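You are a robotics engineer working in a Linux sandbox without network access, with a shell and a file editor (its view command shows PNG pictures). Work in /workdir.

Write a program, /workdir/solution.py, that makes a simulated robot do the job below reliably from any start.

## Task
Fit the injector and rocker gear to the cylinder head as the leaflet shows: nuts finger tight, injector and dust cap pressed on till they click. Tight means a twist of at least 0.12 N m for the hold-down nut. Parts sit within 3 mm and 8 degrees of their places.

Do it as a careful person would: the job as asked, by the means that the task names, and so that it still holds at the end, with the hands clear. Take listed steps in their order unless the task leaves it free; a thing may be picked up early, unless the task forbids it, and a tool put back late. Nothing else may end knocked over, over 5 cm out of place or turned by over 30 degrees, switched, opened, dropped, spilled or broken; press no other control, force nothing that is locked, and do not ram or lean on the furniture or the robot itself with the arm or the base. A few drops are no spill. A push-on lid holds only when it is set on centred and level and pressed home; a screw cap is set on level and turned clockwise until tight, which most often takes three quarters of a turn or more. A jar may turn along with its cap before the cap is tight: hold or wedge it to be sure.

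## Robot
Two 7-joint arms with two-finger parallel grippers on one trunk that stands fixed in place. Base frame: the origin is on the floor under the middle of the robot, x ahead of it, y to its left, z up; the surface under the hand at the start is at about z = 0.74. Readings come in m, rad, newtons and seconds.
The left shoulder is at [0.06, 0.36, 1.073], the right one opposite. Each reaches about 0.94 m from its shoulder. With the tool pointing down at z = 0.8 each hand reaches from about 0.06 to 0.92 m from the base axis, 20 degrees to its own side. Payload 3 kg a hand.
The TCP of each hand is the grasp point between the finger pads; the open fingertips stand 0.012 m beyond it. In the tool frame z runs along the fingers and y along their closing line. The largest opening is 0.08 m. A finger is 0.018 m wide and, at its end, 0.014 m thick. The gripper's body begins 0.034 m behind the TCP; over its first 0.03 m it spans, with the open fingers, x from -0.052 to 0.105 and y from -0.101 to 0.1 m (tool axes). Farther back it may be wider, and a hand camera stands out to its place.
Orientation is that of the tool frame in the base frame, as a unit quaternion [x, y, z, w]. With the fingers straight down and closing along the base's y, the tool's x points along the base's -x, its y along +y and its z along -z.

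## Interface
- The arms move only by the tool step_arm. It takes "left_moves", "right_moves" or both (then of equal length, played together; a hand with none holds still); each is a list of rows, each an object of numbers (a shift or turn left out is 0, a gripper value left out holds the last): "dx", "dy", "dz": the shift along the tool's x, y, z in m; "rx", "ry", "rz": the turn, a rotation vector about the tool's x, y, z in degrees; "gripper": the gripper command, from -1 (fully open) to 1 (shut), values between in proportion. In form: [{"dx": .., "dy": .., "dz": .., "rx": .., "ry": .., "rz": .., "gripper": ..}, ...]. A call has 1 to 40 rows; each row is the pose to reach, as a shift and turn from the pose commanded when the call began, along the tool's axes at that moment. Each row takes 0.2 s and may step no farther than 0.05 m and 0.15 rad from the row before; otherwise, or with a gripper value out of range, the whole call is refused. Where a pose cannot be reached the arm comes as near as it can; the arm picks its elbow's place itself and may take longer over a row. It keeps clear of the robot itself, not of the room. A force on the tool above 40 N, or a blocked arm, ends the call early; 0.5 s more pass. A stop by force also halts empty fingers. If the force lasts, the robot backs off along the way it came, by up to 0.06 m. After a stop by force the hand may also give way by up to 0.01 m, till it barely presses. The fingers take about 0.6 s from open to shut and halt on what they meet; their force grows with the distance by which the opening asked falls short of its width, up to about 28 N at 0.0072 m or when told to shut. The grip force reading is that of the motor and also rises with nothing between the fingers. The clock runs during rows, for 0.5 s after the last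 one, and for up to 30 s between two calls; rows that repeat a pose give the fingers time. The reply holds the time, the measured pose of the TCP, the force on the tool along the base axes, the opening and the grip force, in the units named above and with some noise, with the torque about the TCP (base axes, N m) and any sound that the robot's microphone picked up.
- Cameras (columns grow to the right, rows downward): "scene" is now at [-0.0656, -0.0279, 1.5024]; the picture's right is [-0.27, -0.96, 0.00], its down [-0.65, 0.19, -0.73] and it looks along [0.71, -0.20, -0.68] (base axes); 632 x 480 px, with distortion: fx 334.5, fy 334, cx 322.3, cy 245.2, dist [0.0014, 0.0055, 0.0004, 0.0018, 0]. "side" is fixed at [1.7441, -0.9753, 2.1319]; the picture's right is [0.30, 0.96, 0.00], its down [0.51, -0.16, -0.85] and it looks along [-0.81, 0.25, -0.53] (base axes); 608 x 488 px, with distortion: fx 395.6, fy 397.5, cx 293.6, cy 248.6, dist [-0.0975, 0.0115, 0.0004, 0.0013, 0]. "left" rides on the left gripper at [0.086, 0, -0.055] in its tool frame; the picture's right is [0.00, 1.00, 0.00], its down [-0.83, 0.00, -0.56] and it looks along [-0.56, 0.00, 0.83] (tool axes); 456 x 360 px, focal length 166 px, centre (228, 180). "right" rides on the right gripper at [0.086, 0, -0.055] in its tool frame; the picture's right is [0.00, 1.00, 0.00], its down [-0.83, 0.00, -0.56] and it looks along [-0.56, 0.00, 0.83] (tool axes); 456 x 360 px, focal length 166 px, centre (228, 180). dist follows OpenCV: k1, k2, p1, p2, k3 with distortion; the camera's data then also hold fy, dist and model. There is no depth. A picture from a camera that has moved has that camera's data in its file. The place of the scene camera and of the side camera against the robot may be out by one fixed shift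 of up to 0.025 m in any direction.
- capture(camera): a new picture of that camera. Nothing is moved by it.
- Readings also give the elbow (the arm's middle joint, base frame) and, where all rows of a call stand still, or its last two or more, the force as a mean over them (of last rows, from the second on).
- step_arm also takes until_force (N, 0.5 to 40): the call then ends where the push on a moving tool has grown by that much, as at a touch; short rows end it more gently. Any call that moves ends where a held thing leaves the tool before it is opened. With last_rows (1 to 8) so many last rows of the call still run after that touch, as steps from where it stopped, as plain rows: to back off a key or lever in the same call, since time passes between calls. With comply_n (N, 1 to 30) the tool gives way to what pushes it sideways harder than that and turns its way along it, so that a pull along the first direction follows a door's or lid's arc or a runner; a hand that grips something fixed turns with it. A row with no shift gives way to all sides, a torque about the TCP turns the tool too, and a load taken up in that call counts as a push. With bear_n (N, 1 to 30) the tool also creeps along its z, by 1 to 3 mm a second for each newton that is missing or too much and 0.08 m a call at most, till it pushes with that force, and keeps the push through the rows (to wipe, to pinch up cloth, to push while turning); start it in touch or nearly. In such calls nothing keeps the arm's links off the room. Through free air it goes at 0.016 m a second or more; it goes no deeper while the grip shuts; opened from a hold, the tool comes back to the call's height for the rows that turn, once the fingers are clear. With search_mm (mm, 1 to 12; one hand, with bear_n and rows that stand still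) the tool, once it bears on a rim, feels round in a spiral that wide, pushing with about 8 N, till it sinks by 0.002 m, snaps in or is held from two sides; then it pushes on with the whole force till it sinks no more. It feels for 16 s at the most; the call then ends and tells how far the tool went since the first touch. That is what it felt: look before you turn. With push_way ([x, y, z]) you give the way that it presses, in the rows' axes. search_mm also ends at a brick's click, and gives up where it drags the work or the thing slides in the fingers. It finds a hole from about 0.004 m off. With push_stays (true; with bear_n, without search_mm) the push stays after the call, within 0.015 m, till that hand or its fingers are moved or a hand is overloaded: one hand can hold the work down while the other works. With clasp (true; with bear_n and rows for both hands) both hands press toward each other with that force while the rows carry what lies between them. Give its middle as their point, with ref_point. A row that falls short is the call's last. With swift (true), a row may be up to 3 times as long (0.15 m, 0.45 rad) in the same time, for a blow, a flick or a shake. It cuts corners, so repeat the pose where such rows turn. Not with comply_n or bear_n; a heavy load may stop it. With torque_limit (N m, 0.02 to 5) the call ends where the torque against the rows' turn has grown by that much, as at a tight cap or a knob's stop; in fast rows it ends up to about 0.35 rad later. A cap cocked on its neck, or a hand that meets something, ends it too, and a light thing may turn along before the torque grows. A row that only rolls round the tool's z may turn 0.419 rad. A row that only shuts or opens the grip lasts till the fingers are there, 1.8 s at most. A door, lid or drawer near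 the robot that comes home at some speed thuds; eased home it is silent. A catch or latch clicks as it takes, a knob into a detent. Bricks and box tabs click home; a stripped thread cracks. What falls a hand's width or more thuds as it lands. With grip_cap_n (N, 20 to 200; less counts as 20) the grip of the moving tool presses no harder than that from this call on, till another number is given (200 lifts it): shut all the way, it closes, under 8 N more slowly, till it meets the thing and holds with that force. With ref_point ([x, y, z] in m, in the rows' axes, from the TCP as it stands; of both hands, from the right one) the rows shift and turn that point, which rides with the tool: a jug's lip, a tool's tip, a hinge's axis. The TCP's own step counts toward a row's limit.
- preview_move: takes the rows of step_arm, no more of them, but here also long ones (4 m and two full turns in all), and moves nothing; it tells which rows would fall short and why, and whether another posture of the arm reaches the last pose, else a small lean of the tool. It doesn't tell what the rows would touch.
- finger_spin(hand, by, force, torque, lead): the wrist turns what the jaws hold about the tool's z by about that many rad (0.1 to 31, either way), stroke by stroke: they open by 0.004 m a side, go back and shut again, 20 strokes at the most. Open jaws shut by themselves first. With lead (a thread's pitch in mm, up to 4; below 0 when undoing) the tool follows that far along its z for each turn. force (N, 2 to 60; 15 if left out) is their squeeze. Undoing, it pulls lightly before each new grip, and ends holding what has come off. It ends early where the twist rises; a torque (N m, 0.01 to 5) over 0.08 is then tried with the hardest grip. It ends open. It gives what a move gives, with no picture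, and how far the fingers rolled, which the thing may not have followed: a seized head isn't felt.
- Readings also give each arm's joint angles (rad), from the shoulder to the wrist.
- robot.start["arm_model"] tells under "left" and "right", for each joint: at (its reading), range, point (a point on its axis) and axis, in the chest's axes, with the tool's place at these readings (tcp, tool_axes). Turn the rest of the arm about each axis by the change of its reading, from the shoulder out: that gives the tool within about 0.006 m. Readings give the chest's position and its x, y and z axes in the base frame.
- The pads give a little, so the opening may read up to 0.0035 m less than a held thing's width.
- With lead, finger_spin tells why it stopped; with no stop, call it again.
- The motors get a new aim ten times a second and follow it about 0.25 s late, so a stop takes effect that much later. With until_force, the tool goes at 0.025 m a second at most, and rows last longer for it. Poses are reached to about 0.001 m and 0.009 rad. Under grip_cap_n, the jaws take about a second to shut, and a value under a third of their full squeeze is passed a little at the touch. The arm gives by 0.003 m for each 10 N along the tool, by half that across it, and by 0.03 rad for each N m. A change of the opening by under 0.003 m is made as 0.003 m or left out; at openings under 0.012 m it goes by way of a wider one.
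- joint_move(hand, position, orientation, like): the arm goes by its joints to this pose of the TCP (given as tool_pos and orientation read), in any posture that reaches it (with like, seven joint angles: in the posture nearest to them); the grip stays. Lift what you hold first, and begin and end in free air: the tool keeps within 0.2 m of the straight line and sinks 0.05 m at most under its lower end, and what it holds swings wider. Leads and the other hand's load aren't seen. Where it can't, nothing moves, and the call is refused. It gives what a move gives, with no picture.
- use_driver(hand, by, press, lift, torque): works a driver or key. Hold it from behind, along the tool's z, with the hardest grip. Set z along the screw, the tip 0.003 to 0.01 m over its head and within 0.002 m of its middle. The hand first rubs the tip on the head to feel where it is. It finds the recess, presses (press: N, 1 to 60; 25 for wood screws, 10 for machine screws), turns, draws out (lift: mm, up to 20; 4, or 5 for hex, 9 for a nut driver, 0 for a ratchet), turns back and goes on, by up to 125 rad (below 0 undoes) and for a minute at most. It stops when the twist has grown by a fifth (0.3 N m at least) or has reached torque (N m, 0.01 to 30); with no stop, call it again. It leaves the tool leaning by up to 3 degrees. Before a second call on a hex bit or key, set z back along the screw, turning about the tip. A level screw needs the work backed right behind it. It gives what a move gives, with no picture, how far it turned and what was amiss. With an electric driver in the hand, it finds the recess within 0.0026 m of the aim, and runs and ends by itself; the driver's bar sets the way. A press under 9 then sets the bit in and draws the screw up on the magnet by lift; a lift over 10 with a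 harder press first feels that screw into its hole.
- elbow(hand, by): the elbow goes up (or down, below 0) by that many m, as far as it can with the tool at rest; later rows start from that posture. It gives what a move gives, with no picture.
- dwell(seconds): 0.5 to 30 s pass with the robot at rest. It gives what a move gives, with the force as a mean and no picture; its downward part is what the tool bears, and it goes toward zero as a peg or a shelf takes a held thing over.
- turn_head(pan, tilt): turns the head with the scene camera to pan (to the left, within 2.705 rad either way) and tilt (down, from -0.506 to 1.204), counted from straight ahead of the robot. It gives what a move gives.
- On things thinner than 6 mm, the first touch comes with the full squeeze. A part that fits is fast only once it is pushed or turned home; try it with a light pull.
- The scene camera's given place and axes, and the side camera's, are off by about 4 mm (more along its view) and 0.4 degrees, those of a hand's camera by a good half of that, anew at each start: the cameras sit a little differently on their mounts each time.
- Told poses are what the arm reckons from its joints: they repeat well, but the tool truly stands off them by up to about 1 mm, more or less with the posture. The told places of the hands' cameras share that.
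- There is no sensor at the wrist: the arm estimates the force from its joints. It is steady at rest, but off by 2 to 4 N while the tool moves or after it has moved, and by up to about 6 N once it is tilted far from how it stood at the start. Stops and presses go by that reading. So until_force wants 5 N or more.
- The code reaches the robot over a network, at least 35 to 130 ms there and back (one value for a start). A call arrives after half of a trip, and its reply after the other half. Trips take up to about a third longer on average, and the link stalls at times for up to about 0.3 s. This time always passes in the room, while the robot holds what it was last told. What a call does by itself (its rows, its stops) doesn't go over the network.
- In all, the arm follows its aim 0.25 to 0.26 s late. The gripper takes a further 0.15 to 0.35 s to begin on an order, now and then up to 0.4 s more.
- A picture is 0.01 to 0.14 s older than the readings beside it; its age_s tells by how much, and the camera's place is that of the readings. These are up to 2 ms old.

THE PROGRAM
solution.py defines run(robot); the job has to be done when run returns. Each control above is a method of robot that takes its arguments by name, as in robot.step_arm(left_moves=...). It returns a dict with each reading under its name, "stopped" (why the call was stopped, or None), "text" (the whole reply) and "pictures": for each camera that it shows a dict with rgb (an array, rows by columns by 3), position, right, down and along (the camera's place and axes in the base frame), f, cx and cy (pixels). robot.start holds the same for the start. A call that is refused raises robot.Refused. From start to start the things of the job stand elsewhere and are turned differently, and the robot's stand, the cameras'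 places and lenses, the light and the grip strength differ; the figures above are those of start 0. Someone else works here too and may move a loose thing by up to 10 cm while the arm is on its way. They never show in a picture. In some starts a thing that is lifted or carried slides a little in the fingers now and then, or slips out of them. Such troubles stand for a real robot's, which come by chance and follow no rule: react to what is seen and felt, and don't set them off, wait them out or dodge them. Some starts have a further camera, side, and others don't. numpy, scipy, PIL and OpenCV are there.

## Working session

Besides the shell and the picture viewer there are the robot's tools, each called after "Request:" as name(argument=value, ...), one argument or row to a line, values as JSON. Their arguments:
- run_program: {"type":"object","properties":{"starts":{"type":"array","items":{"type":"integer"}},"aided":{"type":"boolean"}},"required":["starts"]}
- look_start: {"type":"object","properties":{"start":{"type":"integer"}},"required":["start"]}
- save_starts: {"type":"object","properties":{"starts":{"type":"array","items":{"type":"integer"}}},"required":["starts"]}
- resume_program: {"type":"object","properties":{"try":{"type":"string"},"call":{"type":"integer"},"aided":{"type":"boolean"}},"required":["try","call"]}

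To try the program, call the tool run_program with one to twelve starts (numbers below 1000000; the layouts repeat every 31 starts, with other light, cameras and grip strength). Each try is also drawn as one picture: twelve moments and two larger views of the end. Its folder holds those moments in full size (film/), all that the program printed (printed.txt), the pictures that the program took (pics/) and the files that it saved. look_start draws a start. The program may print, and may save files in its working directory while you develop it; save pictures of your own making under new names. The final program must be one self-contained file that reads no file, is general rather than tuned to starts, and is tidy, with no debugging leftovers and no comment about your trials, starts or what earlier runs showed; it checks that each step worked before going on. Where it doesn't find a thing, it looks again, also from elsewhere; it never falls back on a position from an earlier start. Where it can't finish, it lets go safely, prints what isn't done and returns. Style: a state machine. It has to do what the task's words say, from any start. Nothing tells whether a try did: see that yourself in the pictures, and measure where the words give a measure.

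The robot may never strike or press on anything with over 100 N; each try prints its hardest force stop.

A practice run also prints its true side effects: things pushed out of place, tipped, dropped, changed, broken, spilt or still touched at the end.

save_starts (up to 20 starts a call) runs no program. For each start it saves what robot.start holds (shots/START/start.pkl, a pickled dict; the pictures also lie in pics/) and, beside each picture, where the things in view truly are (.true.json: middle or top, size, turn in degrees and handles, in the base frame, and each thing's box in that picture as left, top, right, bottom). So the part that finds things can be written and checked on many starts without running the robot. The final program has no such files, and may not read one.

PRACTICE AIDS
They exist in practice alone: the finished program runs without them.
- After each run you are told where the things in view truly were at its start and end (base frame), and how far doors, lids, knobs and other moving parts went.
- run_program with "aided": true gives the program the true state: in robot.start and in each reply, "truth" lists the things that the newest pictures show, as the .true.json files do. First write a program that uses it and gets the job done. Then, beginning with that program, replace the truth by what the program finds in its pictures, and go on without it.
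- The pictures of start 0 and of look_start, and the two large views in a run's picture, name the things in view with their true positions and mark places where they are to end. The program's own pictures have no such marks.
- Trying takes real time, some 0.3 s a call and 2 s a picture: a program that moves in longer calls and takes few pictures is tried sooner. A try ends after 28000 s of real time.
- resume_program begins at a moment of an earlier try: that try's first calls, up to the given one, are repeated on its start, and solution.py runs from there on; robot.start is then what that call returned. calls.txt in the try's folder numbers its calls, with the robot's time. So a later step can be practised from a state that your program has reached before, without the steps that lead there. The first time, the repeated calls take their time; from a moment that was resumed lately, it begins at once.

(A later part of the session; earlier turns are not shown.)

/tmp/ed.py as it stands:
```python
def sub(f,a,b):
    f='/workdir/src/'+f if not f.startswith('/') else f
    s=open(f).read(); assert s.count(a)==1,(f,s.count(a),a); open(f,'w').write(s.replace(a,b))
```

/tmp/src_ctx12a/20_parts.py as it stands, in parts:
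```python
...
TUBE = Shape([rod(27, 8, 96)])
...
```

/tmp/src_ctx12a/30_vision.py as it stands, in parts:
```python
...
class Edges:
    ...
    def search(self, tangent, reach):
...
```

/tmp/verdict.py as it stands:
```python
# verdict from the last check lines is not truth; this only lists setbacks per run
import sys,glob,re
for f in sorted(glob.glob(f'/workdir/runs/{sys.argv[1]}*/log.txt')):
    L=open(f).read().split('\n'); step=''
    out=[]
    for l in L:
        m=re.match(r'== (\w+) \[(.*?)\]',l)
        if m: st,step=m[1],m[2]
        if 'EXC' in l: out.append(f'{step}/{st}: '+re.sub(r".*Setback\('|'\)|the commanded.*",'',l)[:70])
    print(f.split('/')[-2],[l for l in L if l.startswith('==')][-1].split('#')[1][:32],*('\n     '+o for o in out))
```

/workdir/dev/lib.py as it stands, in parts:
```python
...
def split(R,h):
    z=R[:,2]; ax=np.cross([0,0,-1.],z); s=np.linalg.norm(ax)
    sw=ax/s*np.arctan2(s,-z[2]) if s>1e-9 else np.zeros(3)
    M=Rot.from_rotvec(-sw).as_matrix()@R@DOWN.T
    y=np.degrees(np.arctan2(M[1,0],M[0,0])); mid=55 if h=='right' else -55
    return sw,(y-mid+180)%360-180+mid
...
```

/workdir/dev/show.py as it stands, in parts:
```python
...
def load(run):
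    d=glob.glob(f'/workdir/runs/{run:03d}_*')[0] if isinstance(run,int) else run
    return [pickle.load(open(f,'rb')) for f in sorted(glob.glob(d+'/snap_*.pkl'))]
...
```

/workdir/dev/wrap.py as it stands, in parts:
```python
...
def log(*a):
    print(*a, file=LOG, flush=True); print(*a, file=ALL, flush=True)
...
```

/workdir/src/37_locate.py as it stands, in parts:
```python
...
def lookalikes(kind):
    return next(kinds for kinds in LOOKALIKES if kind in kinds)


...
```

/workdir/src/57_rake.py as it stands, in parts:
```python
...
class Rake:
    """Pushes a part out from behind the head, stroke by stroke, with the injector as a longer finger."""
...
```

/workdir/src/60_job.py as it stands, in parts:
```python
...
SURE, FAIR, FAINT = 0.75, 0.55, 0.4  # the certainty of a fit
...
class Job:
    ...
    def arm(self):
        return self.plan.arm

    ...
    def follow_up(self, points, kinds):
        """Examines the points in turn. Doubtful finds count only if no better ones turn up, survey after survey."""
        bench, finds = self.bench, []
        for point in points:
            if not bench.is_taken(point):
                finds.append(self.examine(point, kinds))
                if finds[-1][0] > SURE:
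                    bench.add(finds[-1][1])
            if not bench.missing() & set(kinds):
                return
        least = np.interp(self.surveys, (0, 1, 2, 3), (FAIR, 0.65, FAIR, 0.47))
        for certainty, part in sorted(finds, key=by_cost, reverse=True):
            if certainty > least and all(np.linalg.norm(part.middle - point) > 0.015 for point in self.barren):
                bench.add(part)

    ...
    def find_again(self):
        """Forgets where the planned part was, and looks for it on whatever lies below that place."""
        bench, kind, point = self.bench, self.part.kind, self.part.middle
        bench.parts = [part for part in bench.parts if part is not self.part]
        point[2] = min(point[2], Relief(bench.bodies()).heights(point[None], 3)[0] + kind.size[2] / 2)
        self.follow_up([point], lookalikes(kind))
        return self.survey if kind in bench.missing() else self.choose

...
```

```bash
cd /workdir && python3 - <<'E'
import pickle,numpy as np
R=pickle.load(open('/tmp/certs.pkl','rb'))
for r in R:
    if (r[0]=='035_start315' and r[2]=='pedestal') or (r[5]<4 and r[3]<0.6) or (r[5]>=4 and 0.42<r[3]<0.65): print(r[0],r[1],r[2],'cert %.2f sup %.2f dist %.0f lean %.0f clar %.2f'%r[3:8],(r[8]*1000).round())
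E
cat /tmp/mc.txt | tail -6
```

```text
030_start227 48 long rocker cert 0.43 sup 0.28 dist 4 lean 162 clar 0.68 [ 758. -129.  754.]
031_start232 42 bridge cert 0.46 sup 0.23 dist 538 lean 7 clar 0.51 [557. 177. 759.]
031_start234 58 nut cert 0.57 sup 0.34 dist 1 lean 103 clar 0.58 [ 731. -202.  750.]
032_start224 58 short rocker cert 0.60 sup 0.36 dist 1 lean 0 clar 0.59 [ 459. -122.  755.]
033_start301 24 long rocker cert 0.51 sup 0.49 dist 3 lean 1 clar 0.65 [ 664. -250.  763.]
033_start301 30 long rocker cert 0.55 sup 0.51 dist 3 lean 1 clar 0.65 [ 664. -250.  763.]
033_start302 20 pedestal cert 0.57 sup 0.35 dist 3 lean 6 clar 0.55 [ 696. -585.  766.]
033_start306 38 nut cert 0.58 sup 0.33 dist 1 lean 37 clar 0.57 [748. 211. 751.]
033_start306 54 bridge cert 0.57 sup 0.42 dist 1 lean 0 clar 0.64 [551. -25. 747.]
033_start306 62 nut cert 0.59 sup 0.34 dist 1 lean 37 clar 0.57 [748. 211. 751.]
033_start307 30 bridge cert 0.51 sup 0.40 dist 660 lean 3 clar 0.69 [506. 231. 747.]
033_start308 22 pedestal cert 0.52 sup 0.35 dist 2 lean 11 clar 0.65 [ 889. -337.  768.]
033_start308 24 pedestal cert 0.43 sup 0.26 dist 868 lean 0 clar 0.55 [1069.  515.  761.]
033_start308 26 pedestal cert 0.52 sup 0.31 dist 904 lean 8 clar 0.55 [1031.  557.  764.]
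033_start308 54 bridge cert 0.59 sup 0.39 dist 1 lean 0 clar 0.55 [ 476. -276.  747.]
033_start308 82 pedestal cert 0.50 sup 0.35 dist 3 lean 10 clar 0.65 [ 889. -338.  768.]
033_start310 22 pedestal cert 0.59 sup 0.36 dist 1 lean 0 clar 0.60 [ 383. -535.  761.]
034_start337 40 bridge cert 0.59 sup 0.34 dist 1 lean 0 clar 0.52 [551. -26. 746.]
034_start337 64 bridge cert 0.56 sup 0.35 dist 2 lean 0 clar 0.52 [550. -26. 746.]
034_start337 66 bridge cert 0.58 sup 0.32 dist 1 lean 0 clar 0.52 [ 885. -185.  747.]
034_start374 20 pedestal cert 0.59 sup 0.33 dist 2 lean 0 clar 0.55 [ 631. -377.  769.]
035_start315 20 pedestal cert 0.61 sup 0.33 dist 1 lean 0 clar 0.52 [ 851. -335.  761.]
035_start315 22 pedestal cert 0.61 sup 0.35 dist 3 lean 0 clar 0.52 [ 849. -333.  762.]
035_start315 24 pedestal cert 0.60 sup 0.34 dist 3 lean 0 clar 0.52 [ 849. -333.  762.]
035_start315 60 pedestal cert 0.58 sup 0.33 dist 3 lean 0 clar 0.52 [ 850. -333.  762.]
035_start315 62 pedestal cert 0.58 sup 0.35 dist 4 lean 0 clar 0.52 [ 849. -333.  762.]
035_start315 64 pedestal cert 0.58 sup 0.32 dist 3 lean 0 clar 0.52 [ 850. -333.  761.]
035_start315 66 pedestal cert 0.22 sup 0.37 dist 1122 lean 175 clar 0.50 [269. 623. 762.]
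035_start315 68 pedestal cert 0.64 sup 0.38 dist 1 lean 0 clar 0.52 [ 851. -335.  761.]
035_start315 70 pedestal cert 0.56 sup 0.32 dist 3 lean 0 clar 0.52 [ 849. -333.  762.]
035_start315 72 pedestal cert 0.48 sup 0.39 dist 643 lean 105 clar 0.52 [ 235. -516.  772.]
035_start315 74 pedestal cert 0.34 sup 0.28 dist 640 lean 90 clar 0.52 [ 230. -483.  793.]
035_start320 56 long rocker cert 0.46 sup 0.31 dist 9 lean 24 clar 0.65 [ 758. -117.  759.]
035_start320 62 long rocker cert 0.47 sup 0.30 dist 7 lean 68 clar 0.65 [ 759. -131.  756.]
035_start320 64 short rocker cert 0.45 sup 0.31 dist 213 lean 17 clar 0.65 [ 747. -121.  761.]
035_start320 68 long rocker cert 0.48 sup 0.34 dist 284 lean 12 clar 0.65 [ 547. -316.  751.]
035_start321 26 short rocker cert 0.49 sup 0.32 dist 280 lean 10 clar 0.62 [ 797. -130.  766.]
1 LEFT nut x5 (798,137)   45s
2 RIGHT bridge x4 (852,-201)   57s
14 RIGHT nut x4 (779,-188)   98s
22 LEFT nut x6 (745,70)   73s
26 RIGHT bridge x3 (910,-258) dust cap x3 (747,72)   62s
6 LEFT dust cap x7 (743,31) nut x5 (784,58)   150s
```

```bash
cd /workdir && pkill -f t_rake3; python3 - <<'E'
exec(open('/tmp/ed.py').read())
sub('60_job.py','(FAIR, 0.65, FAIR, 0.47)','(FAIR, 0.58, FAIR, 0.47)')
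E
python3 dev/mk_resume.py 035_start316 196 1 && cat >> /tmp/resume.py <<'E'
_fp = Rake.find_path
def fp(self, arm, held):
    if arm.name == 'left' and JOB[0].shunned: return False
    return _fp(self, arm, held)
Rake.find_path = fp
E
./build.sh dev/wrap.py /tmp/resume.py
```

```text
/workdir/runs/035_start316/state_0196.pkl
2329 solution.py
```

Request:
resume_program(
  try="035_start316",
  call=196,
)

```text
start 316: the program ran to its end; ended at 788 s after 207 calls; force stops 0; side effects: none; picture: runs/037_start316/film.png
truly, at the start (base frame, m): injector clamp middle [0.597, 0.088, 0.754], turned 3.0 degrees; valve bridge middle [0.883, -0.474, 0.747], turned -19.0 degrees; long rocker arm middle [0.684, -0.366, 0.762], turned -2.0 degrees; valve bridge middle [0.598, -0.541, 0.747], turned 88.0 degrees; short rocker arm middle [0.483, -0.273, 0.755], turned -67.0 degrees; rocker pedestal middle [0.507, -0.377, 0.761], turned 131.0 degrees; new injector middle [0.69, 0.195, 0.831], turned -90.0 degrees; dust cap middle [0.842, -0.076, 0.748], turned 164.0 degrees; hold-down nut middle [0.501, 0.173, 0.747], turned -73.0 degrees; hold-down nut middle [0.647, 0.047, 0.754], turned 28.0 degrees; head kit board middle [0.733, -0.366, 0.749], turned -91.0 degrees; head kit board middle [0.64, 0.14, 0.788], turned -90.0 degrees
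truly, at the end (base frame, m): injector clamp middle [0.597, 0.088, 0.754], turned 3.0 degrees; valve bridge middle [0.883, -0.474, 0.747], turned -19.0 degrees; long rocker arm middle [0.684, -0.366, 0.762], turned -2.0 degrees; valve bridge middle [0.598, -0.541, 0.747], turned 88.0 degrees; short rocker arm middle [0.483, -0.273, 0.755], turned -67.0 degrees; rocker pedestal middle [0.411, -0.389, 0.761], turned 131.0 degrees; new injector middle [0.64, -0.11, 0.859], turned -75.0 degrees; hold-down nut middle [0.501, 0.173, 0.747], turned -73.0 degrees; hold-down nut middle [0.734, 0.029, 0.747], turned 25.0 degrees; hold-down nut middle [0.647, 0.047, 0.754], turned 28.0 degrees
Not done: clamp, clamp nut, left bridge, right bridge, pedestal, long rocker, short rocker, left rocker nut, right rocker nut, dust cap
```

```bash
cd /workdir && grep -v -e see_held -e dwell runs/037_start316/log.txt | grep -v "n=[69] {'until" | cut -c1-170 | head -70
```

```text
== choose [injector] #0 t=359 cpu=1 mb=100 pic 0
== inspect [injector] #0 t=359 cpu=72 mb=268 pic 0 plan left cost 0.5 pitch 0 x 0 depth 3.2 open 31 seat True lean 0
  follow d=1.2 injector v[0, 1] sup 0.62 moved [ 1.4 -1.1 -0.5][0.1 0.5 0. ] at [688.6 195.4 751.2] lean 0 
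== pick [injector] #9 t=402 cpu=73 mb=268 pic 2
  #12 t=407 step_a l n=11 {'until_force': 12} pos=[689.8 195.3 884.4] F=[0.2, 0.8, 0.5] w=31.4 g=0.0  
  #13 t=408 step_a l n=1  pos=[689.8 195.2 884.6] F=[-0.1, 0.6, 0.6] w=19.7 g=31.2  
== push_out [injector] #16 t=412 cpu=73 mb=268 pic 3
== push_out [injector] #16 t=412 cpu=76 mb=268 pic 3
== push_out [injector] #16 t=412 cpu=80 mb=268 pic 3
== push_out [injector] #16 t=412 cpu=83 mb=268 pic 3
== put_back [injector] #16 t=412 cpu=129 mb=268 pic 3
  #20 t=449 step_a l n=20 {'until_force': 9} pos=[690.1 195.6 885. ] F=[1.6, -0.2, -2.3] w=19.7 g=30.7  
  #21 t=450 step_a l n=1  pos=[690.1 195.2 885.1] F=[1.3, 0.3, 0.7] w=27.8 g=0.0  
== find_again [injector] #22 t=452 cpu=130 mb=268 pic 4
  recognise injector v[4, 5] sup 0.31 moved [ 0.3  0.3 -1.8][-0.7  0.3 -0.5] at [746.3 231.4 744.9] lean 89 
== survey [injector] #28 t=458 cpu=135 mb=268 pic 6
== find_parts [injector] #61 t=507 cpu=142 mb=268 pic 16
  follow d=2.1 injector v[6, 7, 8, 9] sup 0.62 moved [ 1.8 -0.5 -1.4][-0.1  0.2  0. ] at [688.8 194.8 750.5] lean 0 
== choose [injector] #61 t=507 cpu=143 mb=268 pic 16
== inspect [injector] #61 t=507 cpu=197 mb=279 pic 16 plan right cost 8.6 pitch -12 x 0 depth 3.2 open 31 seat True lean 12
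  follow d=1.5 injector v[16, 17] sup 0.65 moved [ 1.3 -0.7  0.1][-0.3  0.3  0. ] at [688.3 194.3 752. ] lean 0 
== pick [injector] #67 t=545 cpu=198 mb=279 pic 18
  #71 t=551 step_a r n=11 {'until_force': 12} pos=[688.2 193.6 885.5] F=[0.0, -0.8, 0.1] w=31.2 g=0.0  
  #72 t=552 step_a r n=1  pos=[688.2 193.5 885.6] F=[0.3, -0.9, 0.2] w=19.2 g=30.8  
== push_out [injector] #75 t=555 cpu=198 mb=279 pic 19
  recognise dust cap v[19] sup 0.73 moved [ 0. -0. -0.][ 0.  -0.   0.4] at [842.2 -76.2 740. ] lean 0 
  recognise dust cap v[20] sup 0.73 moved [ 0. -0.  0.][ 0.  -0.   0.6] at [816.3 -85.3 740. ] lean 0 
  recognise dust cap v[21] sup 0.73 moved [ 0.  -0.1 -0. ][ 0.  -0.   0.6] at [816.5 -85.3 740. ] lean 0 
  recognise dust cap v[22] sup 0.71 moved [0.1 0.1 0. ][ 0.  -0.  -0.3] at [ 806.8 -111.6  740. ] lean 0 
  recognise dust cap v[23] sup 0.72 moved [ 0.1 -0.  -0. ][-0.   0.   0.3] at [ 806.8 -111.7  740. ] lean 0 
  recognise dust cap v[24] sup 0.67 moved [ 0.1 -0.   0. ][0.  0.  0.2] at [ 802.6 -139.5  740. ] lean 0 
  recognise dust cap v[25] sup 0.63 moved [-0.1 -0.1  0. ][0. 0. 0.] at [ 802.7 -139.8  740. ] lean 0 
  recognise dust cap v[26] sup 0.66 moved [-0.  -0.1  0. ][0.  0.  0.1] at [ 803.3 -165.7  740. ] lean 0 
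  recognise dust cap v[27] sup 0.75 moved [-0. -0.  0.][ 0.  -0.   0.7] at [ 803.3 -165.6  740. ] lean 0 
  recognise dust cap v[28] sup 0.66 moved [-0.2 -0.   0. ][-0.  -0.  -0.3] at [ 787.8 -188.9  740. ] lean 0 
== push_out [injector] #134 t=650 cpu=217 mb=279 pic 29
  recognise nut v[29] sup 0.71 moved [-0. -0. -0.][ 0.  -0.  -0.2] at [792.9 -75.9 740. ] lean 0 
  recognise nut v[30] sup 0.72 moved [-0.1  0.3 -0. ][ 0.  -0.  -2.6] at [804.7 -53.2 740. ] lean 0 
  recognise nut v[31] sup 0.55 moved [ 0.  -0.1  0. ][-0.  0. -0.] at [804.5 -53.5 740. ] lean 0 
  recognise nut v[32] sup 0.59 moved [0. 0. 0.][-0.   0.   1.4] at [787.3 -31.7 740. ] lean 0 
  recognise nut v[33] sup 0.56 moved [0.1 0.  0. ][-0.   0.   0.6] at [787.  -31.5 740. ] lean 0 
  recognise nut v[34] sup 0.53 moved [0.2 0.1 0. ][-0.   0.   0.2] at [775.9  -6.  740. ] lean 0 
  recognise nut v[35] sup 0.50 moved [0.5 0.1 0. ][-0.  0.  8.] at [775.7  -5.8 740. ] lean 0 
  recognise nut v[36] sup 0.52 moved [ 0.4 -0.   0. ][-0.   0.  -5.1] at [758.9  17.1 740. ] lean 0 
  recognise nut v[37] sup 0.59 moved [ 0.3  0.3 -0. ][-0.   0.   1.3] at [759.1  16.8 740. ] lean 0 
  recognise nut v[38] sup 0.72 moved [-0. -0.  0.][-0.  -0.  -0.4] at [734.2  29.  740. ] lean 0 
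== push_out [injector] #188 t=744 cpu=238 mb=279 pic 39
== push_out [injector] #188 t=744 cpu=241 mb=279 pic 39
== align [injector] #188 t=744 cpu=251 mb=279 pic 39
  see_head head v[39] sup 0.72 moved [ 0.2 -0.  -0.2][ 0.  -0.  -0.1] at [ 640.1 -109.7  739.3] lean 0 
  see_head head v[40] sup 0.71 moved [ 0.2 -0.2 -0.1][-0.  -0.  -0.1] at [ 640.2 -109.9  739.5] lean 0 
== insert [injector] #196 t=767 cpu=252 mb=279 pic 41 held [ 26.3   0.7 131.8][  -0.3 -167.8    0.3]
  #197 t=771 step_a r n=18 {'until_force': 9} pos=[ 639.4 -112.   915.5] F=[0.5, 0.3, -3.0] w=19.2 g=31.1 h=1.6 stopped in row 18 (right hand): touch
== press [injector] #197 t=771 cpu=252 mb=279 pic 41
  #198 t=775 step_a r n=15 {'bear_n': 30} pos=[ 639.3 -112.   913.8] F=[-11.3, -5.1, 27.0] w=19.2 g=30.3 h=-0.0 heard: snap
== release [injector] #198 t=775 cpu=252 mb=279 pic 41
  #199 t=777 step_a r n=1  pos=[ 639.3 -112.   913.7] F=[0.0, -0.5, -0.8] w=25.2 g=0.1  
== check [injector] #201 t=780 cpu=252 mb=279 pic 41
  see_head head v[41] sup 0.70 moved [ 0.1 -0.4 -0.3][-0.  -0.1 -0.1] at [ 640.2 -110.1  739.3] lean 0 
  check cert 0.96 right True off [ 0.1  0.  -0.3][ 0.  -0.5 -5.7] injector v[41] sup 0.62 moved [ 0.1  0.  -0.3][ 0.  -0.5 -5.7] at [ 640.2 -110.1  779. ] lean 1 
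== finish [clamp] #203 t=781 cpu=252 mb=279 pic 42
```

```bash
cd /workdir && python3 - <<'E'
exec(open('/tmp/ed.py').read())
sub('60_job.py','''        self.follow_up([point], lookalikes(kind))
''','''        if np.linalg.norm(point[:2] - bench.fixtures[TUBE][:2, 3]) > 0.025:  # the survey sees what is in the tube
            self.follow_up([point], lookalikes(kind))
''')
E
awk 'length>120' src/*.py; ./build.sh dev/wrap.py; cp -r src /tmp/src_ctx12b; rm -rf runs/02[0-7]_start*/pics; df -h . | tail -1
```

```text
2308 solution.py
/dev/vda        252G   16G   66G  20% /
```

Request:
run_program(
  starts=[325,326,327,328,329,330,331,332,336,342,347,355],
)

```text
start 325: the program ran to its end; ended at 1621 s after 707 calls; force stops 0; side effects: none; picture: runs/038_start325/film.png
truly, at the start (base frame, m): injector clamp middle [0.77, 0.173, 0.754], turned 74.0 degrees; valve bridge middle [0.604, -0.508, 0.747], turned 45.0 degrees; long rocker arm middle [0.708, -0.228, 0.762], turned -109.0 degrees; valve bridge middle [0.718, -0.336, 0.755], turned 29.0 degrees; short rocker arm middle [0.546, -0.233, 0.755], turned 166.0 degrees; rocker pedestal middle [0.91, -0.328, 0.761], turned 145.0 degrees; new injector middle [0.811, 0.237, 0.831], turned -99.0 degrees; dust cap middle [0.557, 0.151, 0.748], turned -165.0 degrees; hold-down nut middle [0.728, 0.105, 0.754], turned -109.0 degrees; hold-down nut middle [0.562, -0.081, 0.747], turned -145.0 degrees; hold-down nut middle [0.554, 0.211, 0.747], turned 62.0 degrees; head kit board middle [0.753, 0.19, 0.788], turned -99.0 degrees
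truly, at the end (base frame, m): injector clamp middle [0.659, -0.06, 0.888], turned -89.0 degrees; valve bridge middle [0.702, -0.094, 0.9], turned 90.0 degrees; long rocker arm middle [0.739, -0.025, 0.915], turned -89.0 degrees; valve bridge middle [0.677, -0.026, 0.9], turned -90.0 degrees; short rocker arm middle [0.752, -0.094, 0.915], turned -90.0 degrees; rocker pedestal middle [0.766, -0.059, 0.883], turned -90.0 degrees; new injector middle [0.69, -0.06, 0.859], turned -120.0 degrees; dust cap middle [0.69, -0.06, 0.934], turned -174.0 degrees; hold-down nut middle [0.766, -0.026, 0.93], turned 130.0 degrees; hold-down nut middle [0.766, -0.094, 0.93], turned -109.0 degrees; hold-down nut middle [0.624, -0.06, 0.9], turned 72.0 degrees
Setback: the left arm did not get there (stopped in row 8 (left hand): the held thing left the tool; the commanded pose is now the measured one).
Setback: the nut does not lie as it did.
Setback: the right arm did not get there (stopped in row 4 (right hand): the held thing left the tool; the commanded pose is now the measured one).

start 326: the program ran to its end; ended at 1210 s after 496 calls; force stops 0; side effects: none; picture: runs/038_start326/film.png
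truly, at the start (base frame, m): injector clamp middle [0.691, 0.198, 0.754], turned -149.0 degrees; valve bridge middle [0.652, -0.372, 0.755], turned -43.0 degrees; long rocker arm middle [0.589, -0.197, 0.762], turned -148.0 degrees; valve bridge middle [0.803, -0.442, 0.747], turned -40.0 degrees; short rocker arm middle [0.888, -0.244, 0.755], turned -153.0 degrees; rocker pedestal middle [0.385, -0.197, 0.761], turned -39.0 degrees; new injector middle [0.705, 0.312, 0.831], turned -83.0 degrees; dust cap middle [0.477, 0.063, 0.748], turned 70.0 degrees; hold-down nut middle [0.418, 0.138, 0.747], turned 115.0 degrees; hold-down nut middle [0.583, 0.314, 0.754], turned 19.0 degrees; hold-down nut middle [0.491, 0.157, 0.747], turned -83.0 degrees; head kit board middle [0.662, 0.252, 0.788], turned -83.0 degrees; head kit board middle [0.603, -0.265, 0.749], turned -90.0 degrees
truly, at the end (base frame, m): injector clamp middle [0.609, -0.01, 0.888], turned -90.0 degrees; valve bridge middle [0.627, 0.024, 0.9], turned -90.0 degrees; long rocker arm middle [0.69, 0.025, 0.915], turned -90.0 degrees; valve bridge middle [0.652, -0.044, 0.9], turned -90.0 degrees; short rocker arm middle [0.702, -0.044, 0.915], turned -90.0 degrees; rocker pedestal middle [0.716, -0.01, 0.883], turned -90.0 degrees; new injector middle [0.64, -0.01, 0.859], turned -105.0 degrees; dust cap middle [0.64, -0.01, 0.934], turned 48.0 degrees; hold-down nut middle [0.716, 0.024, 0.93], turned 132.0 degrees; hold-down nut middle [0.716, -0.044, 0.93], turned -48.0 degrees; hold-down nut middle [0.574, -0.01, 0.9], turned -49.0 degrees

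start 327: the program ran to its end; ended at 1403 s after 605 calls; force stops 0; side effects: none; picture: runs/038_start327/film.png
truly, at the start (base frame, m): injector clamp middle [0.562, -0.007, 0.75], turned -17.0 degrees; valve bridge middle [0.737, -0.564, 0.755], turned 35.0 degrees; long rocker arm middle [0.437, -0.617, 0.754], turned -60.0 degrees; valve bridge middle [0.694, -0.723, 0.755], turned -15.0 degrees; short rocker arm middle [0.833, -0.477, 0.755], turned 151.0 degrees; rocker pedestal middle [0.778, -0.77, 0.767], turned 83.0 degrees; new injector middle [0.726, -0.03, 0.831], turned -87.0 degrees; dust cap middle [0.708, -0.097, 0.755], turned 85.0 degrees; hold-down nut middle [0.731, -0.203, 0.749], turned -4.0 degrees; hold-down nut middle [0.444, -0.223, 0.747], turned 57.0 degrees; hold-down nut middle [0.806, -0.047, 0.747], turned 65.0 degrees; head kit board middle [0.679, -0.087, 0.788], turned -87.0 degrees; leaflet middle [0.96, -0.004, 0.873], turned -87.0 degrees
truly, at the end (base frame, m): injector clamp middle [0.659, -0.36, 0.888], turned -90.0 degrees; valve bridge middle [0.702, -0.394, 0.9], turned 90.0 degrees; long rocker arm middle [0.74, -0.326, 0.915], turned -90.0 degrees; valve bridge middle [0.678, -0.326, 0.9], turned -90.0 degrees; short rocker arm middle [0.752, -0.394, 0.915], turned -90.0 degrees; rocker pedestal middle [0.767, -0.36, 0.883], turned 89.0 degrees; new injector middle [0.69, -0.36, 0.859], turned -120.0 degrees; dust cap middle [0.69, -0.36, 0.934], turned 88.0 degrees; hold-down nut middle [0.766, -0.394, 0.93], turned -164.0 degrees; hold-down nut middle [0.624, -0.36, 0.9], turned 13.0 degrees; hold-down nut middle [0.766, -0.326, 0.93], turned 72.0 degrees

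start 328: the program ran to its end; ended at 1550 s after 590 calls; force stops 0; side effects: none; picture: runs/038_start328/film.png
truly, at the start (base frame, m): injector clamp middle [0.569, 0.216, 0.752], turned -162.0 degrees; valve bridge middle [0.722, -0.342, 0.747], turned 48.0 degrees; long rocker arm middle [0.625, -0.067, 0.754], turned -171.0 degrees; valve bridge middle [0.867, -0.357, 0.755], turned -147.0 degrees; short rocker arm middle [0.603, -0.257, 0.755], turned -169.0 degrees; rocker pedestal middle [0.761, -0.498, 0.768], turned 44.0 degrees; new injector middle [0.723, 0.201, 0.831], turned -94.0 degrees; dust cap middle [0.56, -0.04, 0.748], turned -170.0 degrees; hold-down nut middle [0.565, 0.133, 0.751], turned -61.0 degrees; hold-down nut middle [0.641, 0.302, 0.747], turned -32.0 degrees; hold-down nut middle [0.654, 0.259, 0.751], turned -118.0 degrees; head kit board middle [0.669, 0.15, 0.788], turned -94.0 degrees
truly, at the end (base frame, m): injector clamp middle [0.71, -0.11, 0.888], turned -91.0 degrees; valve bridge middle [0.728, -0.076, 0.9], turned 90.0 degrees; long rocker arm middle [0.789, -0.076, 0.915], turned -91.0 degrees; valve bridge middle [0.753, -0.143, 0.9], turned 90.0 degrees; short rocker arm middle [0.802, -0.144, 0.915], turned -90.0 degrees; rocker pedestal middle [0.816, -0.11, 0.883], turned 90.0 degrees; new injector middle [0.74, -0.11, 0.859], turned -60.0 degrees; dust cap middle [0.74, -0.11, 0.934], turned 117.0 degrees; hold-down nut middle [0.816, -0.076, 0.93], turned 135.0 degrees; hold-down nut middle [0.674, -0.11, 0.9], turned -48.0 degrees; hold-down nut middle [0.816, -0.144, 0.93], turned -167.0 degrees

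start 329: the program ran to its end; ended at 1549 s after 671 calls; force stops 0; side effects: none; picture: runs/038_start329/film.png
truly, at the start (base frame, m): injector clamp middle [0.582, 0.313, 0.746], turned -51.0 degrees; valve bridge middle [0.697, -0.477, 0.755], turned 88.0 degrees; long rocker arm middle [0.631, -0.272, 0.764], turned 69.0 degrees; valve bridge middle [0.447, -0.482, 0.747], turned -88.0 degrees; short rocker arm middle [0.588, -0.58, 0.755], turned 92.0 degrees; rocker pedestal middle [0.556, -0.393, 0.769], turned -141.0 degrees; new injector middle [0.68, 0.179, 0.831], turned -96.0 degrees; dust cap middle [0.484, -0.057, 0.748], turned 177.0 degrees; hold-down nut middle [0.526, 0.157, 0.751], turned -86.0 degrees; hold-down nut middle [0.769, 0.101, 0.747], turned -14.0 degrees; hold-down nut middle [0.529, -0.113, 0.747], turned 94.0 degrees; head kit board middle [0.625, 0.13, 0.788], turned -96.0 degrees
truly, at the end (base frame, m): injector clamp middle [0.609, -0.11, 0.888], turned -90.0 degrees; valve bridge middle [0.652, -0.144, 0.9], turned 90.0 degrees; long rocker arm middle [0.689, -0.076, 0.915], turned -90.0 degrees; valve bridge middle [0.628, -0.076, 0.9], turned -91.0 degrees; short rocker arm middle [0.702, -0.144, 0.915], turned -90.0 degrees; rocker pedestal middle [0.716, -0.109, 0.883], turned -90.0 degrees; new injector middle [0.64, -0.11, 0.859], turned -120.0 degrees; dust cap middle [0.64, -0.11, 0.934], turned -113.0 degrees; hold-down nut middle [0.716, -0.076, 0.93], turned 133.0 degrees; hold-down nut middle [0.574, -0.11, 0.9], turned -105.0 degrees; hold-down nut middle [0.716, -0.144, 0.93], turned 131.0 degrees
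Setback: the left arm did not get there (stopped in row 3 (left hand): the held thing left the tool; the commanded pose is now the measured one).

start 330: the program ran to its end; ended at 1643 s after 711 calls; force stops 0; side effects: none; picture: runs/038_start330/film.png
truly, at the start (base frame, m): injector clamp middle [0.655, 0.259, 0.746], turned -43.0 degrees; valve bridge middle [0.493, -0.253, 0.747], turned -50.0 degrees; long rocker arm middle [0.745, -0.373, 0.763], turned -17.0 degrees; valve bridge middle [0.561, -0.395, 0.747], turned 164.0 degrees; short rocker arm middle [0.506, -0.527, 0.755], turned 170.0 degrees; rocker pedestal middle [0.852, -0.544, 0.767], turned -175.0 degrees; new injector middle [0.74, 0.145, 0.831], turned -90.0 degrees; dust cap middle [0.631, 0.049, 0.755], turned -30.0 degrees; hold-down nut middle [0.637, 0.117, 0.754], turned 8.0 degrees; hold-down nut middle [0.815, 0.155, 0.747], turned -49.0 degrees; hold-down nut middle [0.435, 0.069, 0.747], turned 69.0 degrees; head kit board middle [0.69, 0.09, 0.788], turned -90.0 degrees; head kit board middle [0.74, -0.439, 0.749], turned -100.0 degrees
truly, at the end (base frame, m): injector clamp middle [0.659, -0.16, 0.888], turned -90.0 degrees; valve bridge middle [0.678, -0.126, 0.9], turned -91.0 degrees; long rocker arm middle [0.74, -0.126, 0.915], turned -91.0 degrees; valve bridge middle [0.703, -0.194, 0.9], turned 90.0 degrees; short rocker arm middle [0.752, -0.194, 0.915], turned -90.0 degrees; rocker pedestal middle [0.767, -0.16, 0.883], turned -90.0 degrees; new injector middle [0.69, -0.16, 0.859], turned -60.0 degrees; dust cap middle [0.69, -0.16, 0.934], turned -47.0 degrees; hold-down nut middle [0.766, -0.126, 0.93], turned 15.0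 degrees; hold-down nut middle [0.766, -0.194, 0.93], turned 129.0 degrees; hold-down nut middle [0.624, -0.16, 0.9], turned 17.0 degrees
Setback: the left arm did not get there (stopped in row 5 (left hand): the held thing left the tool; the commanded pose is now the measured one).

start 331: the program ran to its end; ended at 1758 s after 766 calls; force stops 0; side effects: none; picture: runs/038_start331/film.png
truly, at the start (base frame, m): injector clamp middle [0.581, 0.207, 0.754], turned -139.0 degrees; valve bridge middle [0.503, -0.514, 0.747], turned -149.0 degrees; long rocker arm middle [0.77, -0.325, 0.762], turned -147.0 degrees; valve bridge middle [0.731, -0.566, 0.752], turned 2.0 degrees; short rocker arm middle [0.525, -0.191, 0.755], turned 167.0 degrees; rocker pedestal middle [0.525, -0.397, 0.761], turned -63.0 degrees; new injector middle [0.712, 0.158, 0.831], turned -102.0 degrees; dust cap middle [0.68, -0.002, 0.749], turned -12.0 degrees; hold-down nut middle [0.576, 0.021, 0.751], turned -90.0 degrees; hold-down nut middle [0.659, -0.035, 0.747], turned 107.0 degrees; hold-down nut middle [0.795, 0.231, 0.747], turned -33.0 degrees; head kit board middle [0.652, 0.114, 0.788], turned -102.0 degrees
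truly, at the end (base frame, m): injector clamp middle [0.659, -0.16, 0.888], turned -91.0 degrees; valve bridge middle [0.702, -0.194, 0.9], turned -90.0 degrees; long rocker arm middle [0.739, -0.126, 0.915], turned -90.0 degrees; valve bridge middle [0.678, -0.126, 0.9], turned -90.0 degrees; short rocker arm middle [0.752, -0.194, 0.915], turned -90.0 degrees; rocker pedestal middle [0.766, -0.16, 0.883], turned -89.0 degrees; new injector middle [0.69, -0.16, 0.859], turned -75.0 degrees; dust cap middle [0.69, -0.16, 0.934], turned -131.0 degrees; hold-down nut middle [0.766, -0.126, 0.93], turned -165.0 degrees; hold-down nut middle [0.766, -0.194, 0.93], turned 72.0 degrees; hold-down nut middle [0.624, -0.16, 0.9], turned -43.0 degrees
Setback: the dust cap is not in the fingers.
Setback: the right arm did not get there (stopped in row 3 (right hand): the held thing left the tool; the commanded pose is now the measured one).

start 332: the program ran to its end; ended at 1629 s after 668 calls; force stops 0; side effects: none; picture: runs/038_start332/film.png
truly, at the start (base frame, m): injector clamp middle [0.602, 0.32, 0.754], turned -169.0 degrees; valve bridge middle [0.817, -0.157, 0.747], turned 92.0 degrees; long rocker arm middle [0.667, -0.25, 0.763], turned -90.0 degrees; valve bridge middle [0.482, -0.416, 0.747], turned 176.0 degrees; short rocker arm middle [0.449, -0.186, 0.755], turned -125.0 degrees; rocker pedestal middle [0.766, -0.39, 0.767], turned 38.0 degrees; new injector middle [0.693, 0.285, 0.831], turned -88.0 degrees; dust cap middle [0.502, 0.078, 0.748], turned -12.0 degrees; hold-down nut middle [0.493, 0.235, 0.747], turned 169.0 degrees; hold-down nut middle [0.81, -0.051, 0.747], turned 68.0 degrees; hold-down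 nut middle [0.66, 0.119, 0.75], turned -178.0 degrees; head kit board middle [0.645, -0.325, 0.749], turned -90.0 degrees; head kit board middle [0.645, 0.228, 0.788], turned -88.0 degrees
truly, at the end (base frame, m): injector clamp middle [0.609, -0.06, 0.888], turned -90.0 degrees; valve bridge middle [0.652, -0.094, 0.9], turned 90.0 degrees; long rocker arm middle [0.69, -0.025, 0.915], turned -90.0 degrees; valve bridge middle [0.628, -0.026, 0.9], turned 90.0 degrees; short rocker arm middle [0.702, -0.094, 0.915], turned -90.0 degrees; rocker pedestal middle [0.717, -0.06, 0.883], turned 90.0 degrees; new injector middle [0.64, -0.06, 0.859], turned -105.0 degrees; dust cap middle [0.64, -0.06, 0.934], turned -28.0 degrees; hold-down nut middle [0.574, -0.06, 0.9], turned 134.0 degrees; hold-down nut middle [0.716, -0.094, 0.93], turned 9.0 degrees; hold-down nut middle [0.716, -0.026, 0.93], turned 129.0 degrees

start 336: the program ran to its end; ended at 1567 s after 671 calls; force stops 0; side effects: none; picture: runs/038_start336/film.png
truly, at the start (base frame, m): injector clamp middle [0.759, 0.161, 0.746], turned 146.0 degrees; valve bridge middle [0.927, -0.211, 0.747], turned 83.0 degrees; long rocker arm middle [0.629, -0.303, 0.762], turned -36.0 degrees; valve bridge middle [0.548, -0.528, 0.747], turned 159.0 degrees; short rocker arm middle [0.411, -0.121, 0.755], turned -7.0 degrees; rocker pedestal middle [0.515, -0.421, 0.761], turned -64.0 degrees; new injector middle [0.647, 0.239, 0.831], turned -102.0 degrees; dust cap middle [0.784, 0.028, 0.748], turned -141.0 degrees; hold-down nut middle [0.694, 0.267, 0.754], turned 29.0 degrees; hold-down nut middle [0.494, -0.134, 0.747], turned -115.0 degrees; hold-down nut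 middle [0.564, 0.308, 0.751], turned -48.0 degrees; head kit board middle [0.586, 0.195, 0.788], turned -102.0 degrees; head kit board middle [0.645, -0.325, 0.749], turned -90.0 degrees
truly, at the end (base frame, m): injector clamp middle [0.609, -0.06, 0.888], turned -90.0 degrees; valve bridge middle [0.652, -0.094, 0.9], turned -90.0 degrees; long rocker arm middle [0.69, -0.026, 0.915], turned -90.0 degrees; valve bridge middle [0.628, -0.026, 0.9], turned 89.0 degrees; short rocker arm middle [0.702, -0.093, 0.915], turned -90.0 degrees; rocker pedestal middle [0.716, -0.06, 0.883], turned -90.0 degrees; new injector middle [0.64, -0.06, 0.859], turned -120.0 degrees; dust cap middle [0.64, -0.06, 0.934], turned -115.0 degrees; hold-down nut middle [0.716, -0.094, 0.93], turned -109.0 degrees; hold-down nut middle [0.716, -0.026, 0.93], turned -110.0 degrees; hold-down nut middle [0.574, -0.06, 0.9], turned -105.0 degrees

start 342: the program ran to its end; ended at 1516 s after 615 calls; force stops 0; side effects: none; picture: runs/038_start342/film.png
truly, at the start (base frame, m): injector clamp middle [0.475, 0.036, 0.746], turned 37.0 degrees; valve bridge middle [0.846, -0.343, 0.747], turned 95.0 degrees; long rocker arm middle [0.82, -0.226, 0.758], turned 130.0 degrees; valve bridge middle [0.821, -0.413, 0.751], turned 110.0 degrees; short rocker arm middle [0.489, -0.148, 0.755], turned 148.0 degrees; rocker pedestal middle [0.454, -0.316, 0.761], turned 75.0 degrees; new injector middle [0.74, 0.245, 0.831], turned -90.0 degrees; dust cap middle [0.627, 0.318, 0.748], turned -5.0 degrees; hold-down nut middle [0.873, 0.047, 0.747], turned -162.0 degrees; hold-down nut middle [0.604, 0.368, 0.747], turned 31.0 degrees; hold-down nut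 middle [0.622, 0.193, 0.754], turned 41.0 degrees; head kit board middle [0.695, -0.325, 0.749], turned -90.0 degrees; head kit board middle [0.69, 0.19, 0.788], turned -90.0 degrees
truly, at the end (base frame, m): injector clamp middle [0.659, -0.06, 0.888], turned -90.0 degrees; valve bridge middle [0.702, -0.094, 0.9], turned -90.0 degrees; long rocker arm middle [0.74, -0.026, 0.915], turned -87.0 degrees; valve bridge middle [0.678, -0.026, 0.9], turned 89.0 degrees; short rocker arm middle [0.752, -0.094, 0.915], turned -90.0 degrees; rocker pedestal middle [0.766, -0.059, 0.883], turned 90.0 degrees; new injector middle [0.69, -0.06, 0.859], turned -105.0 degrees; dust cap middle [0.69, -0.06, 0.934], turned -7.0 degrees; hold-down nut middle [0.766, -0.094, 0.93], turned 71.0 degrees; hold-down nut middle [0.624, -0.06, 0.9], turned 16.0 degrees; hold-down nut middle [0.766, -0.026, 0.93], turned 12.0 degrees

start 347: the program ran to its end; ended at 1800 s after 756 calls; force stops 0; side effects: none; picture: runs/038_start347/film.png
truly, at the start (base frame, m): injector clamp middle [0.597, 0.089, 0.754], turned 3.0 degrees; valve bridge middle [0.883, -0.473, 0.747], turned -19.0 degrees; long rocker arm middle [0.684, -0.366, 0.762], turned -2.0 degrees; valve bridge middle [0.598, -0.541, 0.747], turned 88.0 degrees; short rocker arm middle [0.483, -0.273, 0.755], turned -67.0 degrees; rocker pedestal middle [0.507, -0.376, 0.761], turned 131.0 degrees; new injector middle [0.69, 0.195, 0.831], turned -90.0 degrees; dust cap middle [0.843, -0.076, 0.748], turned 164.0 degrees; hold-down nut middle [0.5, 0.173, 0.747], turned -73.0 degrees; hold-down nut middle [0.793, -0.076, 0.747], turned -1.0 degrees; hold-down nut middle [0.647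, 0.047, 0.754], turned 28.0 degrees; head kit board middle [0.733, -0.366, 0.749], turned -91.0 degrees; head kit board middle [0.64, 0.14, 0.788], turned -90.0 degrees
truly, at the end (base frame, m): injector clamp middle [0.61, -0.11, 0.888], turned -90.0 degrees; valve bridge middle [0.652, -0.144, 0.9], turned -90.0 degrees; long rocker arm middle [0.689, -0.076, 0.915], turned -90.0 degrees; valve bridge middle [0.627, -0.075, 0.9], turned 90.0 degrees; short rocker arm middle [0.702, -0.143, 0.915], turned -91.0 degrees; rocker pedestal middle [0.716, -0.11, 0.883], turned 91.0 degrees; new injector middle [0.64, -0.11, 0.859], turned -120.0 degrees; dust cap middle [0.64, -0.11, 0.934], turned -159.0 degrees; hold-down nut middle [0.574, -0.11, 0.9], turned -167.0 degrees; hold-down nut middle [0.716, -0.144, 0.93], turned -170.0 degrees; hold-down nut middle [0.716, -0.076, 0.93], turned 10.0 degrees
Setback: the nut does not lie as it did.

start 355: the program ran to its end; ended at 1654 s after 683 calls; force stops 0; side effects: none; picture: runs/038_start355/film.png
truly, at the start (base frame, m): injector clamp middle [0.397, -0.146, 0.746], turned 144.0 degrees; valve bridge middle [0.421, -0.541, 0.747], turned 177.0 degrees; long rocker arm middle [0.84, -0.434, 0.754], turned 55.0 degrees; valve bridge middle [0.886, -0.574, 0.747], turned -11.0 degrees; short rocker arm middle [0.478, -0.335, 0.755], turned 166.0 degrees; rocker pedestal middle [0.551, -0.715, 0.767], turned 41.0 degrees; new injector middle [0.697, -0.004, 0.831], turned -89.0 degrees; dust cap middle [0.686, -0.173, 0.749], turned 2.0 degrees; hold-down nut middle [0.853, -0.253, 0.747], turned -180.0 degrees; hold-down nut middle [0.516, -0.105, 0.747], turned -112.0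 degrees; hold-down nut middle [0.485, -0.436, 0.747], turned 89.0 degrees; head kit board middle [0.648, -0.06, 0.788], turned -89.0 degrees; leaflet middle [0.943, -0.002, 0.873], turned -87.0 degrees
truly, at the end (base frame, m): injector clamp middle [0.609, -0.309, 0.888], turned -90.0 degrees; valve bridge middle [0.628, -0.276, 0.9], turned 89.0 degrees; long rocker arm middle [0.69, -0.276, 0.915], turned -88.0 degrees; valve bridge middle [0.652, -0.344, 0.9], turned 90.0 degrees; short rocker arm middle [0.701, -0.344, 0.915], turned -88.0 degrees; rocker pedestal middle [0.716, -0.31, 0.883], turned 89.0 degrees; new injector middle [0.64, -0.31, 0.859], turned -120.0 degrees; dust cap middle [0.64, -0.31, 0.934], turned -8.0 degrees; hold-down nut middle [0.716, -0.344, 0.93], turned 134.0 degrees; hold-down nut middle [0.716, -0.276, 0.93], turned -164.0 degrees; hold-down nut middle [0.574, -0.31, 0.9], turned 75.0 degrees
```

```bash
cd /workdir && cat > /tmp/ends.py <<'E'
import sys,glob,re
for f in sorted(glob.glob(f'/workdir/runs/{sys.argv[1]}_start*/log.txt')):
    t=open(f).read(); tq=[]
    for blk in re.split(r'\n== ',t):
        if blk.startswith('tighten'):
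            l=[x for x in blk.split('\n') if 'finger' in x[:30]]
            tq.append((re.search(r"'torque': ([\d.]+)",l[-1])[1][:4],'ok' if 'torque asked' in l[-1] else 'NO',round(sum(float(re.search(r'rolled:? ([-\d.]+)',x)[1]) for x in l))))
    print(f.split('/')[-2],'snaps',len(re.findall('heard: .*(snap|click)',t)),tq)
E
python3 /tmp/ends.py 038; python3 /tmp/verdict.py 038 | cut -c1-120
```

```text
038_start325 snaps 2 [('0.2', 'ok', 38), ('0.2', 'ok', 38), ('0.2', 'ok', 38)]
038_start326 snaps 2 [('0.2', 'ok', 38), ('0.2', 'ok', 39), ('0.2', 'ok', 38)]
038_start327 snaps 2 [('0.2', 'ok', 38), ('0.2', 'ok', 38), ('0.2', 'ok', 38)]
038_start328 snaps 2 [('0.2', 'ok', 45), ('0.17', 'ok', 50), ('0.2', 'ok', 39)]
038_start329 snaps 2 [('0.2', 'ok', 38), ('0.2', 'ok', 38), ('0.2', 'ok', 38)]
038_start330 snaps 2 [('0.2', 'ok', 38), ('0.17', 'ok', 48), ('0.2', 'ok', 40)]
038_start331 snaps 2 [('0.2', 'ok', 40), ('0.17', 'ok', 53), ('0.2', 'ok', 40)]
038_start332 snaps 2 [('0.2', 'ok', 39), ('0.19', 'ok', 44), ('0.2', 'ok', 41)]
038_start336 snaps 2 [('0.2', 'ok', 39), ('0.2', 'ok', 38), ('0.2', 'ok', 38)]
038_start342 snaps 2 [('0.2', 'ok', 39), ('0.2', 'ok', 40), ('0.2', 'ok', 38)]
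038_start347 snaps 2 [('0.17', 'ok', 49), ('0.2', 'ok', 41), ('0.2', 'ok', 39)]
038_start355 snaps 2 [('0.2', 'ok', 42), ('0.2', 'ok', 45), ('0.17', 'ok', 49)]
038_start325 704 t=1614 cpu=252 mb=242 pic 16 
     clamp/align: the left arm did not get there (stopped in row 8 (left hand): the held 
     clamp nut/inspect: the nut does not lie as it did 
     right bridge/align: the right arm did not get there (stopped in row 4 (right hand): the he
038_start326 494 t=1204 cpu=148 mb=249 pic 11
038_start327 602 t=1398 cpu=208 mb=243 pic 13
038_start328 587 t=1543 cpu=209 mb=254 pic 12
038_start329 668 t=1542 cpu=267 mb=237 pic 14 
     clamp/pick: the left arm did not get there (stopped in row 3 (left hand): the held
038_start330 706 t=1634 cpu=194 mb=245 pic 16 
     left rocker nut/set_down: the left arm did not get there (stopped in row 5 (left hand): the held
038_start331 763 t=1752 cpu=240 mb=243 pic 17 
     dust cap/pick: the dust cap is not in the fingers 
     dust cap/pick: the right arm did not get there (stopped in row 3 (right hand): the he
038_start332 665 t=1623 cpu=266 mb=273 pic 14
038_start336 668 t=1560 cpu=247 mb=272 pic 14
038_start342 612 t=1509 cpu=217 mb=273 pic 13
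038_start347 752 t=1793 cpu=340 mb=338 pic 15 
     right rocker nut/inspect: the nut does not lie as it did
038_start355 680 t=1648 cpu=290 mb=282 pic 14
```

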